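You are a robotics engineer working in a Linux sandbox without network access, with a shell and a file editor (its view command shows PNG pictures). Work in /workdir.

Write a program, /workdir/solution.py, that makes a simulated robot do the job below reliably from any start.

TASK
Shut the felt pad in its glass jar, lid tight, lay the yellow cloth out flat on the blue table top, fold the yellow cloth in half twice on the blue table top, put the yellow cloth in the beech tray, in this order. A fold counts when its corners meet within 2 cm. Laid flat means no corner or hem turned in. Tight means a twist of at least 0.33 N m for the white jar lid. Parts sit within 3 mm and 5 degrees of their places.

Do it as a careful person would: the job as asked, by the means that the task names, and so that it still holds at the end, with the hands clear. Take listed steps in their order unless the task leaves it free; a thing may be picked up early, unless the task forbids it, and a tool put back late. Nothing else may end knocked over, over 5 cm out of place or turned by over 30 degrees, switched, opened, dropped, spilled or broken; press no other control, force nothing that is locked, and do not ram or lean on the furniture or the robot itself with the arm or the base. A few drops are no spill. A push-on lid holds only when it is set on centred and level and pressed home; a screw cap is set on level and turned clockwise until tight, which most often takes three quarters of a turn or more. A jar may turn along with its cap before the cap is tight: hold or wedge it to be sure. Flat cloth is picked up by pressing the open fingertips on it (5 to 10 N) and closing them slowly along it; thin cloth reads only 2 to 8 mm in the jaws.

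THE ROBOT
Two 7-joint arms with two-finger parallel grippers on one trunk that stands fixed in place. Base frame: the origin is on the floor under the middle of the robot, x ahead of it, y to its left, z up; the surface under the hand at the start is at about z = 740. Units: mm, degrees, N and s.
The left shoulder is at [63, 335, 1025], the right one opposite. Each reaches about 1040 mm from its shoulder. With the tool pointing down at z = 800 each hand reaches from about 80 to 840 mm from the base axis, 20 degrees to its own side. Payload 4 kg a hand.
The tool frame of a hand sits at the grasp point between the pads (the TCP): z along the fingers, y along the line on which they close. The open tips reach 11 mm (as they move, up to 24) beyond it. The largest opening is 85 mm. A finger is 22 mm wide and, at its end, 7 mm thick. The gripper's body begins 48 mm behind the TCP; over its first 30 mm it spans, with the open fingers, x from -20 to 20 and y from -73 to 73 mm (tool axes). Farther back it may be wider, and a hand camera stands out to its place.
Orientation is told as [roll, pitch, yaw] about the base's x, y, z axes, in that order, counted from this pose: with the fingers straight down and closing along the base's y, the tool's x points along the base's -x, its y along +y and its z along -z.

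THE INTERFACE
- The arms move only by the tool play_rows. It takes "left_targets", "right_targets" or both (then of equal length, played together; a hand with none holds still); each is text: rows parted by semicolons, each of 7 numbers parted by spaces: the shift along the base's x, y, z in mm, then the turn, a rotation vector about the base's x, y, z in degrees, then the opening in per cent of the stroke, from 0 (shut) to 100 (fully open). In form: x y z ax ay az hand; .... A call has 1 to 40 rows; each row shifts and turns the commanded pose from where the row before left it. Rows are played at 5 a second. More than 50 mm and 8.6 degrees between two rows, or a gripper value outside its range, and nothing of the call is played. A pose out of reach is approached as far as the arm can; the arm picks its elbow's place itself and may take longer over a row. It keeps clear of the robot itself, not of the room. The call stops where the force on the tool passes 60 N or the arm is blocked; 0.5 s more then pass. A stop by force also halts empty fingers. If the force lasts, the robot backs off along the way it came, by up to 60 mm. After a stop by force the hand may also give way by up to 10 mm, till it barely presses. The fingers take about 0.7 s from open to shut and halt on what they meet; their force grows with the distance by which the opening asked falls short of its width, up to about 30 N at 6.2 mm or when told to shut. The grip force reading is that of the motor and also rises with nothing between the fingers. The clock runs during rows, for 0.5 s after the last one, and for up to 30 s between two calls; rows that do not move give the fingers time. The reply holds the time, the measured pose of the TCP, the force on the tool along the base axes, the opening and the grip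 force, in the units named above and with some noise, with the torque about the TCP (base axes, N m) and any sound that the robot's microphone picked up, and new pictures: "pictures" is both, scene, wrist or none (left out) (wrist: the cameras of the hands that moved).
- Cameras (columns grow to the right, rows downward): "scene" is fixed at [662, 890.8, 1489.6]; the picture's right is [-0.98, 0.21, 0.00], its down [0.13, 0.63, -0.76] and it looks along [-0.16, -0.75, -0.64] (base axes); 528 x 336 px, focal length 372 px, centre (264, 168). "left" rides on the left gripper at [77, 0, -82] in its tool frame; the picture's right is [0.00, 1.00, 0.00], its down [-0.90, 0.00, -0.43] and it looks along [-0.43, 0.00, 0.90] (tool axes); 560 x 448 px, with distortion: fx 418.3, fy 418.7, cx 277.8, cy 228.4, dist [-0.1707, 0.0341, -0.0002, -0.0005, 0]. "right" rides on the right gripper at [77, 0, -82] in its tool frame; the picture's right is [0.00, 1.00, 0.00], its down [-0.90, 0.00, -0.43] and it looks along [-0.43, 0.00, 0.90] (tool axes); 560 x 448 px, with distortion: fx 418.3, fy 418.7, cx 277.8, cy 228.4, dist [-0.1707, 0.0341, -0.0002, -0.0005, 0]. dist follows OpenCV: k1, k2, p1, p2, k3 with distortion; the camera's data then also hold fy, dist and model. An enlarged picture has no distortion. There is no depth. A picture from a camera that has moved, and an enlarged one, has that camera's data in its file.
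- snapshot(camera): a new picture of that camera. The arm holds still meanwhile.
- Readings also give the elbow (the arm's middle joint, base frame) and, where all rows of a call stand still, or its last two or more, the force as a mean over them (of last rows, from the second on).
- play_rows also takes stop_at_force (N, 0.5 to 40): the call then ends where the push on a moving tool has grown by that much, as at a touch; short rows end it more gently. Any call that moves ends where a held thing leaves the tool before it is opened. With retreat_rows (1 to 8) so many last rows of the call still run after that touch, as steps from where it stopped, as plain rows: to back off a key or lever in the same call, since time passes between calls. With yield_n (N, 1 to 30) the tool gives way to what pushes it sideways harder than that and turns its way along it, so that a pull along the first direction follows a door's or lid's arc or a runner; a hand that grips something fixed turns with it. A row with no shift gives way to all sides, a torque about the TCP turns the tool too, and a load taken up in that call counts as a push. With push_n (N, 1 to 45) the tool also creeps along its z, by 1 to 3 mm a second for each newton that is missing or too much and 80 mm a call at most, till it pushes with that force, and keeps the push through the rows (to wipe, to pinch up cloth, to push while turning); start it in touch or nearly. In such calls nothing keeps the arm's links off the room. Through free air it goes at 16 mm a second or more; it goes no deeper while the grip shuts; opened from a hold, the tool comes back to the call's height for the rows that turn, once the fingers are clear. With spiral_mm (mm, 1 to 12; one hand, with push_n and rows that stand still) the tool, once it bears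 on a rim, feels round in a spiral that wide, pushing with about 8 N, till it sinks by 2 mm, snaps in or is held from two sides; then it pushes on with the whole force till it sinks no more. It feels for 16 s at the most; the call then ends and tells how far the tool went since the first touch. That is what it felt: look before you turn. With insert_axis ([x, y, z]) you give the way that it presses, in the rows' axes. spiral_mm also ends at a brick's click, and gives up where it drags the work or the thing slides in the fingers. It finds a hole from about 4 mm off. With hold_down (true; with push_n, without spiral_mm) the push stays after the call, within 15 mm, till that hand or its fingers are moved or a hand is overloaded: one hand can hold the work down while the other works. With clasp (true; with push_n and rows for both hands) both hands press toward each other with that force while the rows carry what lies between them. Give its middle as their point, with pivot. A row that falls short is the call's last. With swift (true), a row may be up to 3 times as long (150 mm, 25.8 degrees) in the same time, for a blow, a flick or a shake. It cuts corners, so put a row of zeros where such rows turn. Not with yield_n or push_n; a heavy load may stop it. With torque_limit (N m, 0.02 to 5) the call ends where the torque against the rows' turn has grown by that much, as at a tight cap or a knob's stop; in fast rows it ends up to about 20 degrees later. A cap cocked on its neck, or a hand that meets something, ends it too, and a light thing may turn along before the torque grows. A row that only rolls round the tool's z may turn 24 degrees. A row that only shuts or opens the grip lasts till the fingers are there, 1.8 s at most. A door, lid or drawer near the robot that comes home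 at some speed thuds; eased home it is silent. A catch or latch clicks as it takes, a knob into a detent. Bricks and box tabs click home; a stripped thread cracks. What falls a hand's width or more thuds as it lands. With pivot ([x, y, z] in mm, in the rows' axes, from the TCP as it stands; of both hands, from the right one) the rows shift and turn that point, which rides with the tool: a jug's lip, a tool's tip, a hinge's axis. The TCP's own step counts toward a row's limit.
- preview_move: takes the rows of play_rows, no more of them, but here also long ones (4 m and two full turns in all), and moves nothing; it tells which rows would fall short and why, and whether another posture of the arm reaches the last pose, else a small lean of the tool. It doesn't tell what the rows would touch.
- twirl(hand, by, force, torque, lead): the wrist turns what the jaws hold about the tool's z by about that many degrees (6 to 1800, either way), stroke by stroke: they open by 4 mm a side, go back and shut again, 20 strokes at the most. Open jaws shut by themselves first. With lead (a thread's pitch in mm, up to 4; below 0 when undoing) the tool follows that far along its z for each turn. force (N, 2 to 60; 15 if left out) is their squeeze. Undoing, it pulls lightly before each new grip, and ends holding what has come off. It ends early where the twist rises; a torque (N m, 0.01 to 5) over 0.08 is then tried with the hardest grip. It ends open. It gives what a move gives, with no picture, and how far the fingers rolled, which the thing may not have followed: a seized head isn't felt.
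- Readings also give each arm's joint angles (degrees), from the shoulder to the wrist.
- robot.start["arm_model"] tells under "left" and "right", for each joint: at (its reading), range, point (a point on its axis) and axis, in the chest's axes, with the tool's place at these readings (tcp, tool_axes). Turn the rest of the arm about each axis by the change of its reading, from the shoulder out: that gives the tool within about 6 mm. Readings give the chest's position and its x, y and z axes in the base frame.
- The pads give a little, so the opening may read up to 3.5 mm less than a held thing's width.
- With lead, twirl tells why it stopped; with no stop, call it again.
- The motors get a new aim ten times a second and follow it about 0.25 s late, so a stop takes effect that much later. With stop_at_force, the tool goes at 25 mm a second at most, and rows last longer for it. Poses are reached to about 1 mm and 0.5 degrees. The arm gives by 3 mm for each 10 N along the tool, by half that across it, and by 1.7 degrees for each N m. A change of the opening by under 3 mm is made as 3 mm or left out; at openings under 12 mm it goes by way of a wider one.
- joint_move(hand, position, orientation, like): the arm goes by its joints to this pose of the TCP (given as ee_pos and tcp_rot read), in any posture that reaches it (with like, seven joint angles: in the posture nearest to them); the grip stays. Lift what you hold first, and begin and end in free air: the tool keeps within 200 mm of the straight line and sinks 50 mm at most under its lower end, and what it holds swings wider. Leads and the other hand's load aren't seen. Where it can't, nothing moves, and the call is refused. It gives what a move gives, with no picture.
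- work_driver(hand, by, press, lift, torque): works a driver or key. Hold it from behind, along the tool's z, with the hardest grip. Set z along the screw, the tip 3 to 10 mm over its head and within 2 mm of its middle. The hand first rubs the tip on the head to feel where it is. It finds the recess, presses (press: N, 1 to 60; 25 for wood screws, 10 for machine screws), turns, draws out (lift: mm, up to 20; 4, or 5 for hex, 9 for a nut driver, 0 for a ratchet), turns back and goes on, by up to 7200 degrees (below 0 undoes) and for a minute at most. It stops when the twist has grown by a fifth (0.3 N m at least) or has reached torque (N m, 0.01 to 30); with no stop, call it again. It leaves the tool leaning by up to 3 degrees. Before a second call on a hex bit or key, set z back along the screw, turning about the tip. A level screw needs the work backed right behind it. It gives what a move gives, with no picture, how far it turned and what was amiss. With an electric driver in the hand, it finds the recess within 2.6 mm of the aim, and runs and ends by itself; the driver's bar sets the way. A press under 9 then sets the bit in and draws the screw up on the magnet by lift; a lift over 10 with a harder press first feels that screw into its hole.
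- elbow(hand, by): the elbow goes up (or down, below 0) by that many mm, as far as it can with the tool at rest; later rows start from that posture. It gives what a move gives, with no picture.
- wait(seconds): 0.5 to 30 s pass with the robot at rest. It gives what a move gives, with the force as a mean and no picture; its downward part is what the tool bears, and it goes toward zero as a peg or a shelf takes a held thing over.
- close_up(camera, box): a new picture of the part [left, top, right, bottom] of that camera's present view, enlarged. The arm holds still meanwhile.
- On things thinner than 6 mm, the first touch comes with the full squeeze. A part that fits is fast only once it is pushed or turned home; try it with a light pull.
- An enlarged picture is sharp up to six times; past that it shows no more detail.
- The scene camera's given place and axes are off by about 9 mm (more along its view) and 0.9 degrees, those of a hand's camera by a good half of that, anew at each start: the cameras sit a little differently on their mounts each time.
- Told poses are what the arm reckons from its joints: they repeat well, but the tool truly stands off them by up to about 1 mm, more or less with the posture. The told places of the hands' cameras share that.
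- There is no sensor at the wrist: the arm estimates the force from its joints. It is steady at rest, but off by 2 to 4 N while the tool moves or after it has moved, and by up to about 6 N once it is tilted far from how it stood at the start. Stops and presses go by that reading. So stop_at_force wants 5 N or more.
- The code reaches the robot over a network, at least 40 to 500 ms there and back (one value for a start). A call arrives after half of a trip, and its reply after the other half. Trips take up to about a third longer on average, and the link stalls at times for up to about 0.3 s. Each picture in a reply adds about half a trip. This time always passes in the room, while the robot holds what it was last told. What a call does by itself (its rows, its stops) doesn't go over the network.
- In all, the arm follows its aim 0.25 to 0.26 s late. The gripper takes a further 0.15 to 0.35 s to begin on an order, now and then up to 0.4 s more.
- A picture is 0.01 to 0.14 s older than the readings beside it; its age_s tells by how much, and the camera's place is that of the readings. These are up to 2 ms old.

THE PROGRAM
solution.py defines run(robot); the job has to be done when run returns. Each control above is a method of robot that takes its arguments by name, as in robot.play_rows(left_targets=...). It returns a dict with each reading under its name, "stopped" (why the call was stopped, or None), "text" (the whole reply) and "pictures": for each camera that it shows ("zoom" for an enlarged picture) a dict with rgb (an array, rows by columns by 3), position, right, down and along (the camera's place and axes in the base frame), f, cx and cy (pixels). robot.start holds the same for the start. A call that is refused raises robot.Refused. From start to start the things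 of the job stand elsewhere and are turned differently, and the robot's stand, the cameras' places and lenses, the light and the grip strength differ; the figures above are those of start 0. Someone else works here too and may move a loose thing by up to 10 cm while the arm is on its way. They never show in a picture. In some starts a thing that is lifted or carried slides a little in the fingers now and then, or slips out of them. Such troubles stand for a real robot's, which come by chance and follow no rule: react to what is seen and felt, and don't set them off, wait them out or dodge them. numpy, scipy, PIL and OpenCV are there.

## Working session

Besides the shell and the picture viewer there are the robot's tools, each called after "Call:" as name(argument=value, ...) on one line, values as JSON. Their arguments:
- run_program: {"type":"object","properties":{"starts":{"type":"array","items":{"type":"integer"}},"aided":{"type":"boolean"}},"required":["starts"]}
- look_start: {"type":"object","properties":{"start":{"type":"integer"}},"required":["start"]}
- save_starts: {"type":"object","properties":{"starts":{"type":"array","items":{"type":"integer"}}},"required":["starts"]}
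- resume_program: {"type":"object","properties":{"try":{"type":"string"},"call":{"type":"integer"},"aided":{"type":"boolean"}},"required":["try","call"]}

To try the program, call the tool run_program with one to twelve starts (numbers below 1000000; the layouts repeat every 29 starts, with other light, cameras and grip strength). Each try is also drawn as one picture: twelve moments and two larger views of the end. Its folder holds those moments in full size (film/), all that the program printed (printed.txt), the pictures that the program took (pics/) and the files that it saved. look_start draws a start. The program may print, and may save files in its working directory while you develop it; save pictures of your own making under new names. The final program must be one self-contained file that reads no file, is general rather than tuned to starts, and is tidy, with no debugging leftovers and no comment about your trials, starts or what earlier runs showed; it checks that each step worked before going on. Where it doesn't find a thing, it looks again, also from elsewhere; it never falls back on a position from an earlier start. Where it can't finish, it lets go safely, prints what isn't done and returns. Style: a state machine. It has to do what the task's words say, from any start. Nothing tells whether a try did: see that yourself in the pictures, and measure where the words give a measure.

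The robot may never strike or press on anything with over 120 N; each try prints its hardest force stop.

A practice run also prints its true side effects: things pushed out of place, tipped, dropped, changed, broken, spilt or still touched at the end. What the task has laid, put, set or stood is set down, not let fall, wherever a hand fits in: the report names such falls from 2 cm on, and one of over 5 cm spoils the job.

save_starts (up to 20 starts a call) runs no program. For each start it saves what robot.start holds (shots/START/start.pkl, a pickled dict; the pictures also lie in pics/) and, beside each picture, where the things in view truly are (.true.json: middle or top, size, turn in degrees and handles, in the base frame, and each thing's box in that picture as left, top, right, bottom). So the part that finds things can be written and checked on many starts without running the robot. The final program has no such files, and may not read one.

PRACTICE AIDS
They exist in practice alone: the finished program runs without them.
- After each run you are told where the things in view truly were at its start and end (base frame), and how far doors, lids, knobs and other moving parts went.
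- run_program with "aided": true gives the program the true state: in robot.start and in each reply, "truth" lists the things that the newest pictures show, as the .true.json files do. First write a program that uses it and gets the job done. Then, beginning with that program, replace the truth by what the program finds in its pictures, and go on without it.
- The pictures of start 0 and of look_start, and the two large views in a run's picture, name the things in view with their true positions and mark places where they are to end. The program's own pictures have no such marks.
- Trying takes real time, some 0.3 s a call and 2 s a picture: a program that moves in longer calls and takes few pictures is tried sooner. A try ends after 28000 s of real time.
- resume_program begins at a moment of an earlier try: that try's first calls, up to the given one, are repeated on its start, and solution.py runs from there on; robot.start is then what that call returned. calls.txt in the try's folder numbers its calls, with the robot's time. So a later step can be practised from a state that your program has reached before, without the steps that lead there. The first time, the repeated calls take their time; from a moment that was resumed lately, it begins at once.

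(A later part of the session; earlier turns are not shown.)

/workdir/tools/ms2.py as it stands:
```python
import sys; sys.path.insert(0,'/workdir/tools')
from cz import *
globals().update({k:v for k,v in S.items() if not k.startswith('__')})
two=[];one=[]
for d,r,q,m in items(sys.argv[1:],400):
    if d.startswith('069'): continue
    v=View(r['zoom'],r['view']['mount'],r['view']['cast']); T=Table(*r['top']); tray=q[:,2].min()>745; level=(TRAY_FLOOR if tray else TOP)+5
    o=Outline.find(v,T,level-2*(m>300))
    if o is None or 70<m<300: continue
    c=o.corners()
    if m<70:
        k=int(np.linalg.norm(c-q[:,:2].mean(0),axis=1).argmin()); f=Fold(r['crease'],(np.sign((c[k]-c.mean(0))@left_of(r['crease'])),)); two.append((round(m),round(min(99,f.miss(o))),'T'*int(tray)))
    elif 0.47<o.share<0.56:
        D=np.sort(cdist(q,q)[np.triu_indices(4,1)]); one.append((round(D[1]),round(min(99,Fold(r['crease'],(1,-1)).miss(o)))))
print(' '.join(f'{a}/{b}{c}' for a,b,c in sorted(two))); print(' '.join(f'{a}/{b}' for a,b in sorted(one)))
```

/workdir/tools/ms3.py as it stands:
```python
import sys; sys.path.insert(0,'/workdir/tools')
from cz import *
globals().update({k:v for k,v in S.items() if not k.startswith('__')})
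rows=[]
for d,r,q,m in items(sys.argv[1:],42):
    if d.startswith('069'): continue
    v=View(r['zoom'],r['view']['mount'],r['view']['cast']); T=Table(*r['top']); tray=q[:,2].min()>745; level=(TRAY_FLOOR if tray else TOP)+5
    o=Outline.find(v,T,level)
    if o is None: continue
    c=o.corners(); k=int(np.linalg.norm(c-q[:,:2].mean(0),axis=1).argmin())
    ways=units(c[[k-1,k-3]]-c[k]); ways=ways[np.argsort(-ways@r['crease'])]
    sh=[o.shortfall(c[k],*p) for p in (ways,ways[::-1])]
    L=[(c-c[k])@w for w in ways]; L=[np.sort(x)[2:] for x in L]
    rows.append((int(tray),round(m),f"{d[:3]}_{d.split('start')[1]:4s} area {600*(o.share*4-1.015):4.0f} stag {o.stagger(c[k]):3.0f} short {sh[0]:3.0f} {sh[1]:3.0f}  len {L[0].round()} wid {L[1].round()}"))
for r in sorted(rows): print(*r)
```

```bash
cd /workdir && python tools/sum.py 079 | sed -E 's/<search.*<park [0-9]+>//; s/x{6,}/x+/g' | cut -c1-900; python tools/f6.py 079; python tools/ms2.py 079; python tools/ms3.py 079; grep -E 'SMOOTH|now (shut|caught|hung|landed)' runs/079_*/log.txt | cut -c1-260
```

```text
079 47  <flatte 321> 0.27 [214S t65 w90] >358 0.80 [317S t-123W w-180] >328 0.90 PULL 0.90 [335S t90W w90] >341 0.93 PULL 0.95 PULL 0.97 PULL 0.96 SW1 LOST 0.98 PULL 0.97 [323S t-84W w-180] >334
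079 50  <flatte 350> 0.21 [174S t30f w90] >255 0.58 [307S t138W w0] >344 0.74 SLIDET 0.78 nopull [298S t-15W w90] >334 0.92 PULL 0.98 nopull SW1 0.99F [FOLD 328S t4 w90] <second 665> 0.51(est 10 true 6,9) [FOLD 158 t0 w0] <stow 723> 0.31(est 121 true max 185) <unfold 734>
079 108  <flatte 304> 0.21 [173S t31f w90] >265 0.60 [310S t-40W w-180] >341 0.87 PULL 0.92 PULL 0.95 PULL 0.96 PULL 0.98 PULL 0.98 SW1 1.00 nopull [326S t91W w0] >331 0.91 SLIDET 0.94 PULL
079 134  <flatte 313> 0.27 [214S t65 w90] >352 0.75 [337S t-34W w-180] >349 0.89 PULL 0.98 nopull [FOLD 325S t-3 w-90] <second 519> 0.51(est 4 true 7,8) [FOLD 160 t-1 w0] <stow 592> 0.34(est 180 true max 260) <unfold 602> [241 t108f w90] <flatte 659>
079 137  <flatte 313> 0.21 [174S t30f w90] >264 0.53 [295S t-44W w-180] >305 0.67 [310S t66W w90] >364 0.90 PULL 0.90 [323S t77W w90] >335 0.81 PULL 0.99F SLIDET 1.00F [FOLD 327S t0 w90] <second 653> 0.51(est 4 true 3,9) [FOLD 160 t0 w0] <stow 708> 0.26(est 28 true max 35) [STOW right -8] <check 766> 0.26(est 36 true max 41) 0.26(est 25 true max 31) 0.25(est 18 true max 34) <unfold 807>
079 163  <flatte 299> 0.27 [202S t65 w90] >342 0.45 [323S t-61W w-180] >350 0.93 PULL 0.96 nopull SW1 0.98 nopull [FOLD 328S t4 w-90] <second 509> 0.51(est 4 true 5,6) [FOLD 158 t-0 w0] <stow 577> 0.26(est 21 true max 21) [STOW right 25] LOST <check 632> 0.26(est 12 true max 16) <unfold 636> [128 t52f w90] <flatte 678>
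079 166  <flatte 354> 0.21 [175S t30f w90] >265 0.53 [283 t52f w90] 0.51 [254S t3W w90] >281 0.56 [268S t105W w90] >297 0.90 nopull SW1 0.92 nopull [348S t-94W w90] >351
079 192  <flatte 494> 0.28 [214S t65 w90] >352 0.58 [316S t-47W w-180] >341 0.98 nopull SW1 1.00F SLIDET 0.99F [FOLD 331S t-1 w-90] <second 695> 0.51(est 4 true 4,13) [FOLD 162 t-1 w0] <stow 761> 0.32(est 124 true max 149) <unfold 771>
079 250  <flatte 280> 0.28 [199S t65f w90] >342 0.40 [286 t27f w90] 0.81 [346S t-95W w-180] >349 0.87 PULL 0.90 PULL 0.90 [346S t88W w90] >343 0.91 PULL 0.98 nopull SW1 1.00F [FOLD 327S t-3 w0] <second 632> 0.50(est 4 true 4,7) [FOLD 159 t44 w-45] <stow 710> 0.31(est 118 true max 181) <unfold 719>
079 253  <flatte 300> 0.21 [140S t42 w90] >173 0.66 [306S t106W w0] >323 0.87 PULL 0.92 PULL 0.94 nopull [342S t-98W w90] !flatten: the fingers caught no cloth! 0.93 SW1 0.94 [337S t-99W w90] >343 0.87 PULL 0.87 [318S t95W w90] >336 0.82 PULL
079 279  <flatte 301> 0.27 [215S t65 w90] !flatten: the fingers caught no cloth! 0.33 [120 t3 w-180] 0.59 SLIDET 0.66 [306S t-4W w90] >339 0.84 PULL 1.00F SLIDET 1.00F [FOLD 329S t0 w-90] <second 583> 0.51(est 4 true 2,7) [FOLD 161 t0 w0] <stow 648> 0.31(est 111 true max 152) <unfold 658>
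079 369  <flatte 328> 0.21 [140S t42 w90] >182 0.59 [306S t105W w0] >323 0.91 PULL 0.90 SW1 0.91 [345S t-96W w90] >363 0.80 PULL 0.98 nopull [FOLD 327S t-3 w0] <second 631> 0.51(est 12 true 6,11)x [FOLD 160 t-67 w22] <stow 689> 0.26(est 15 true max 17) [STOW right -28] <check 742> 0.26(est 7 true max 13) <unfold 746>
079_start137 300 first pre W-U 2 2 lenW-U 8 | U(20,6,z4) U(-3,5,z2) W(-7,-1,z1) W(-10,-9,z1) max 35
079_start137 320       pre W-U 2 2 lenW-U 8 | U(3,2,z12) U(18,12,z10) W(-7,-2,z13) W(-14,-12,z10) max 41
079_start137 332       pre W-U 2 2 lenW-U 8 | U(3,1,z20) U(10,14,z17) W(-7,-3,z29) W(-6,-11,z7) max 31
079_start137 345       pre W-U 2 2 lenW-U 8 | U(-0,-2,z19) U(0,14,z20) W(-0,-2,z40) W(-0,-10,z7) max 34
079_start163 238 first pre W-U 3 -1 lenW-U -7 | U(2,1,z10) W(-7,-8,z2) W(-4,1,z2) U(8,6,z1) max 21
079_start163 257       pre W-U 3 -1 lenW-U -7 | U(-0,-1,z15) W(-4,-6,z10) W(-2,1,z9) U(6,6,z7) max 16
079_start369 279 first pre W-U -0 -9 lenW-U 4 | U(3,0,z5) W(-6,1,z3) W(-7,0,z1) U(10,-1,z1) max 17
079_start369 299       pre W-U -0 -9 lenW-U 4 | U(-1,-1,z11) W(-2,2,z9) W(-5,0,z8) U(8,-1,z7) max 13
13/7T 16/10T 17/15 21/22 31/25T 34/18T 35/27 41/36T
6/4 7/4 7/4 8/4 9/4 9/13 11/12 13/4
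0 17 079_369  area   13 stag   0 short  11   0  len [181. 182.] wid [187. 188.]
0 21 079_163  area   20 stag  25 short   9   2  len [184. 186.] wid [187. 191.]
0 35 079_137  area    9 stag  30 short   6   0  len [184. 186.] wid [190. 191.]
1 13 079_369  area    8 stag   0 short   3   0  len [180. 180.] wid [187. 189.]
1 16 079_163  area   13 stag   0 short   4   4  len [182. 183.] wid [189. 192.]
1 31 079_137  area    9 stag  26 short  21   0  len [182. 195.] wid [194. 195.]
1 34 079_137  area   -2 stag  19 short  10   0  len [170. 185.] wid [184. 196.]
1 41 079_137  area   13 stag  40 short  29   0  len [191. 201.] wid [194. 199.]
runs/079_start134/log.txt:   now shut l 5.2/6 r 4.9/7 open 0.45 top 767.0 q [[707, 217, 741], [703, -97, 741], [701, -99, 746], [704, 211, 746]] sides [314, 5, 310, 8] diag 316,308
runs/079_start134/log.txt:   now hung l 2.3/39 r 2.0/39 open 0.11 top 982.0 q [[507, 395, 741], [483, 298, 741], [675, 340, 806], [671, 352, 806]] sides [99, 207, 12, 181] diag 188,206
runs/079_start134/log.txt:   now landed l 2.3/39 r 2.0/39 open 0.35 top 786.0 q [[441, 302, 731], [453, 205, 740], [685, 210, 741], [673, 220, 745]] sides [98, 232, 16, 246] diag 260,220
runs/079_start137/log.txt:   now shut l 4.5/12 r 5.2/8 open 0.46 top 761.0 q [[337, -56, 741], [343, 260, 741], [341, 261, 743], [336, -47, 742]] sides [316, 3, 308, 9] diag 317,307
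runs/079_start137/log.txt:   now hung l 4.5/11 r 3.1/43 open 0.08 top 982.0 q [[464, 304, 799], [457, 309, 805], [451, 317, 820], [459, 298, 821]] sides [10, 18, 20, 23] diag 27,19
runs/079_start137/log.txt:   now landed l 4.5/12 r 3.1/43 open 0.26 top 773.0 q [[466, 178, 741], [459, 175, 741], [453, 170, 743], [452, 147, 744]] sides [7, 8, 23, 34] diag 15,29
runs/079_start137/log.txt:  SMOOTH True [ -4.5 -28.6]
runs/079_start137/log.txt:  SMOOTH True [ -4.5 -20.5]
runs/079_start163/log.txt:   now shut l 4.4/7 r 6.8/18 open 0.45 top 768.0 q [[710, 279, 741], [707, -33, 741], [707, -35, 744], [714, 281, 745]] sides [312, 3, 316, 6] diag 314,314
runs/079_start163/log.txt:   now hung l 4.0/4 r 3.6/30 open 0.08 top 983.0 q [[663, 353, 797], [672, 338, 801], [671, 320, 808], [677, 375, 815]] sides [17, 19, 55, 31] diag 35,39
runs/079_start163/log.txt:   now landed l 4.4/6 r 3.6/30 open 0.26 top 772.0 q [[663, 225, 743], [672, 220, 742], [677, 209, 741], [672, 215, 750]] sides [10, 12, 11, 15] diag 21,9
runs/079_start163/log.txt:  SMOOTH False [-0.3 -7.3]
runs/079_start192/log.txt:   now shut l 6.0/5 r 6.4/18 open 0.46 top 764.0 q [[715, 221, 741], [714, -90, 742], [712, -85, 752], [718, 219, 743]] sides [311, 11, 304, 4] diag 306,309
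runs/079_start192/log.txt:   now hung l 2.4/21 r 3.2/21 open 0.11 top 983.0 q [[534, 369, 741], [544, 323, 741], [669, 334, 809], [670, 358, 803]] sides [47, 142, 24, 149] diag 155,144
runs/079_start192/log.txt:   now landed l 2.4/21 r 3.2/21 open 0.32 top 774.0 q [[568, 287, 741], [530, 239, 741], [677, 212, 741], [678, 220, 743]] sides [61, 149, 8, 128] diag 132,149
runs/079_start250/log.txt:   now shut l 2.6/34 r 3.8/6 open 0.44 top 761.0 q [[824, 185, 743], [513, 173, 741], [508, 174, 742], [805, 189, 741]] sides [311, 5, 297, 19] diag 316,292
runs/079_start250/log.txt:   now caught l 2.9/12 r 2.6/34 open 0.43 top 798.0 q [[825, 180, 743], [510, 162, 741], [505, 162, 743], [806, 185, 741]] sides [315, 5, 301, 19] diag 320,296
runs/079_start250/log.txt:   now caught l 2.9/12 r 3.8/9 open 0.43 top 807.0 q [[832, 178, 743], [509, 166, 741], [519, 182, 741], [811, 184, 741]] sides [323, 18, 292, 21] diag 313,302
runs/079_start250/log.txt:   now hung l 2.9/11 r 3.5/8 open 0.11 top 984.0 q [[882, 206, 760], [843, 199, 748], [757, 283, 806], [787, 278, 808]] sides [41, 133, 30, 128] diag 153,113
runs/079_start250/log.txt:   now landed l 2.9/12 r 3.5/8 open 0.31 top 770.0 q [[809, 105, 749], [792, 140, 746], [650, 192, 741], [669, 188, 741]] sides [39, 151, 19, 162] diag 181,132
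runs/079_start279/log.txt:   now shut l 6.1/5 r 6.1/3 open 0.44 top 762.0 q [[714, 277, 741], [715, -28, 741], [714, -29, 743], [714, 275, 743]] sides [305, 2, 304, 2] diag 306,303
runs/079_start279/log.txt:   now hung l 2.3/32 r 2.9/32 open 0.1 top 979.0 q [[550, 343, 741], [537, 314, 741], [671, 357, 798], [666, 363, 798]] sides [31, 151, 7, 130] diag 134,149
runs/079_start279/log.txt:   now landed l 2.3/32 r 2.9/32 open 0.3 top 774.0 q [[560, 296, 741], [531, 258, 741], [680, 228, 741], [677, 227, 743]] sides [47, 151, 3, 135] diag 137,149
runs/079_start369/log.txt:   now shut l 3.4/29 r 4.2/12 open 0.45 top 765.0 q [[340, 139, 741], [657, 148, 741], [657, 141, 746], [345, 138, 743]] sides [317, 8, 312, 5] diag 317,312
runs/079_start369/log.txt:   now hung l 3.0/29 r 3.4/11 open 0.07 top 984.0 q [[489, 326, 804], [496, 310, 805], [492, 297, 814], [485, 326, 812]] sides [17, 16, 29, 8] diag 30,20
runs/079_start369/log.txt:   now landed l 3.4/28 r 3.4/11 open 0.25 top 766.0 q [[550, 200, 743], [549, 201, 741], [554, 185, 741], [552, 192, 745]] sides [2, 16, 8, 8] diag 15,10
runs/079_start369/log.txt:  SMOOTH False [-0.3 -3. ]
runs/079_start50/log.txt:   now shut l 5.6/5 r 3.6/3 open 0.46 top 765.0 q [[335, -70, 741], [347, 271, 741], [336, 255, 741], [331, -55, 741]] sides [341, 19, 310, 15] diag 325,326
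runs/079_start50/log.txt:   now hung l 5.3/5 r 2.4/31 open 0.11 top 985.0 q [[568, 343, 741], [628, 379, 741], [452, 362, 815], [465, 355, 815]] sides [69, 191, 14, 127] diag 138,180
runs/079_start50/log.txt:   now landed l 5.3/5 r 2.4/31 open 0.31 top 781.0 q [[588, 203, 741], [623, 241, 741], [453, 174, 758], [460, 158, 755]] sides [51, 183, 17, 136] diag 139,183
```

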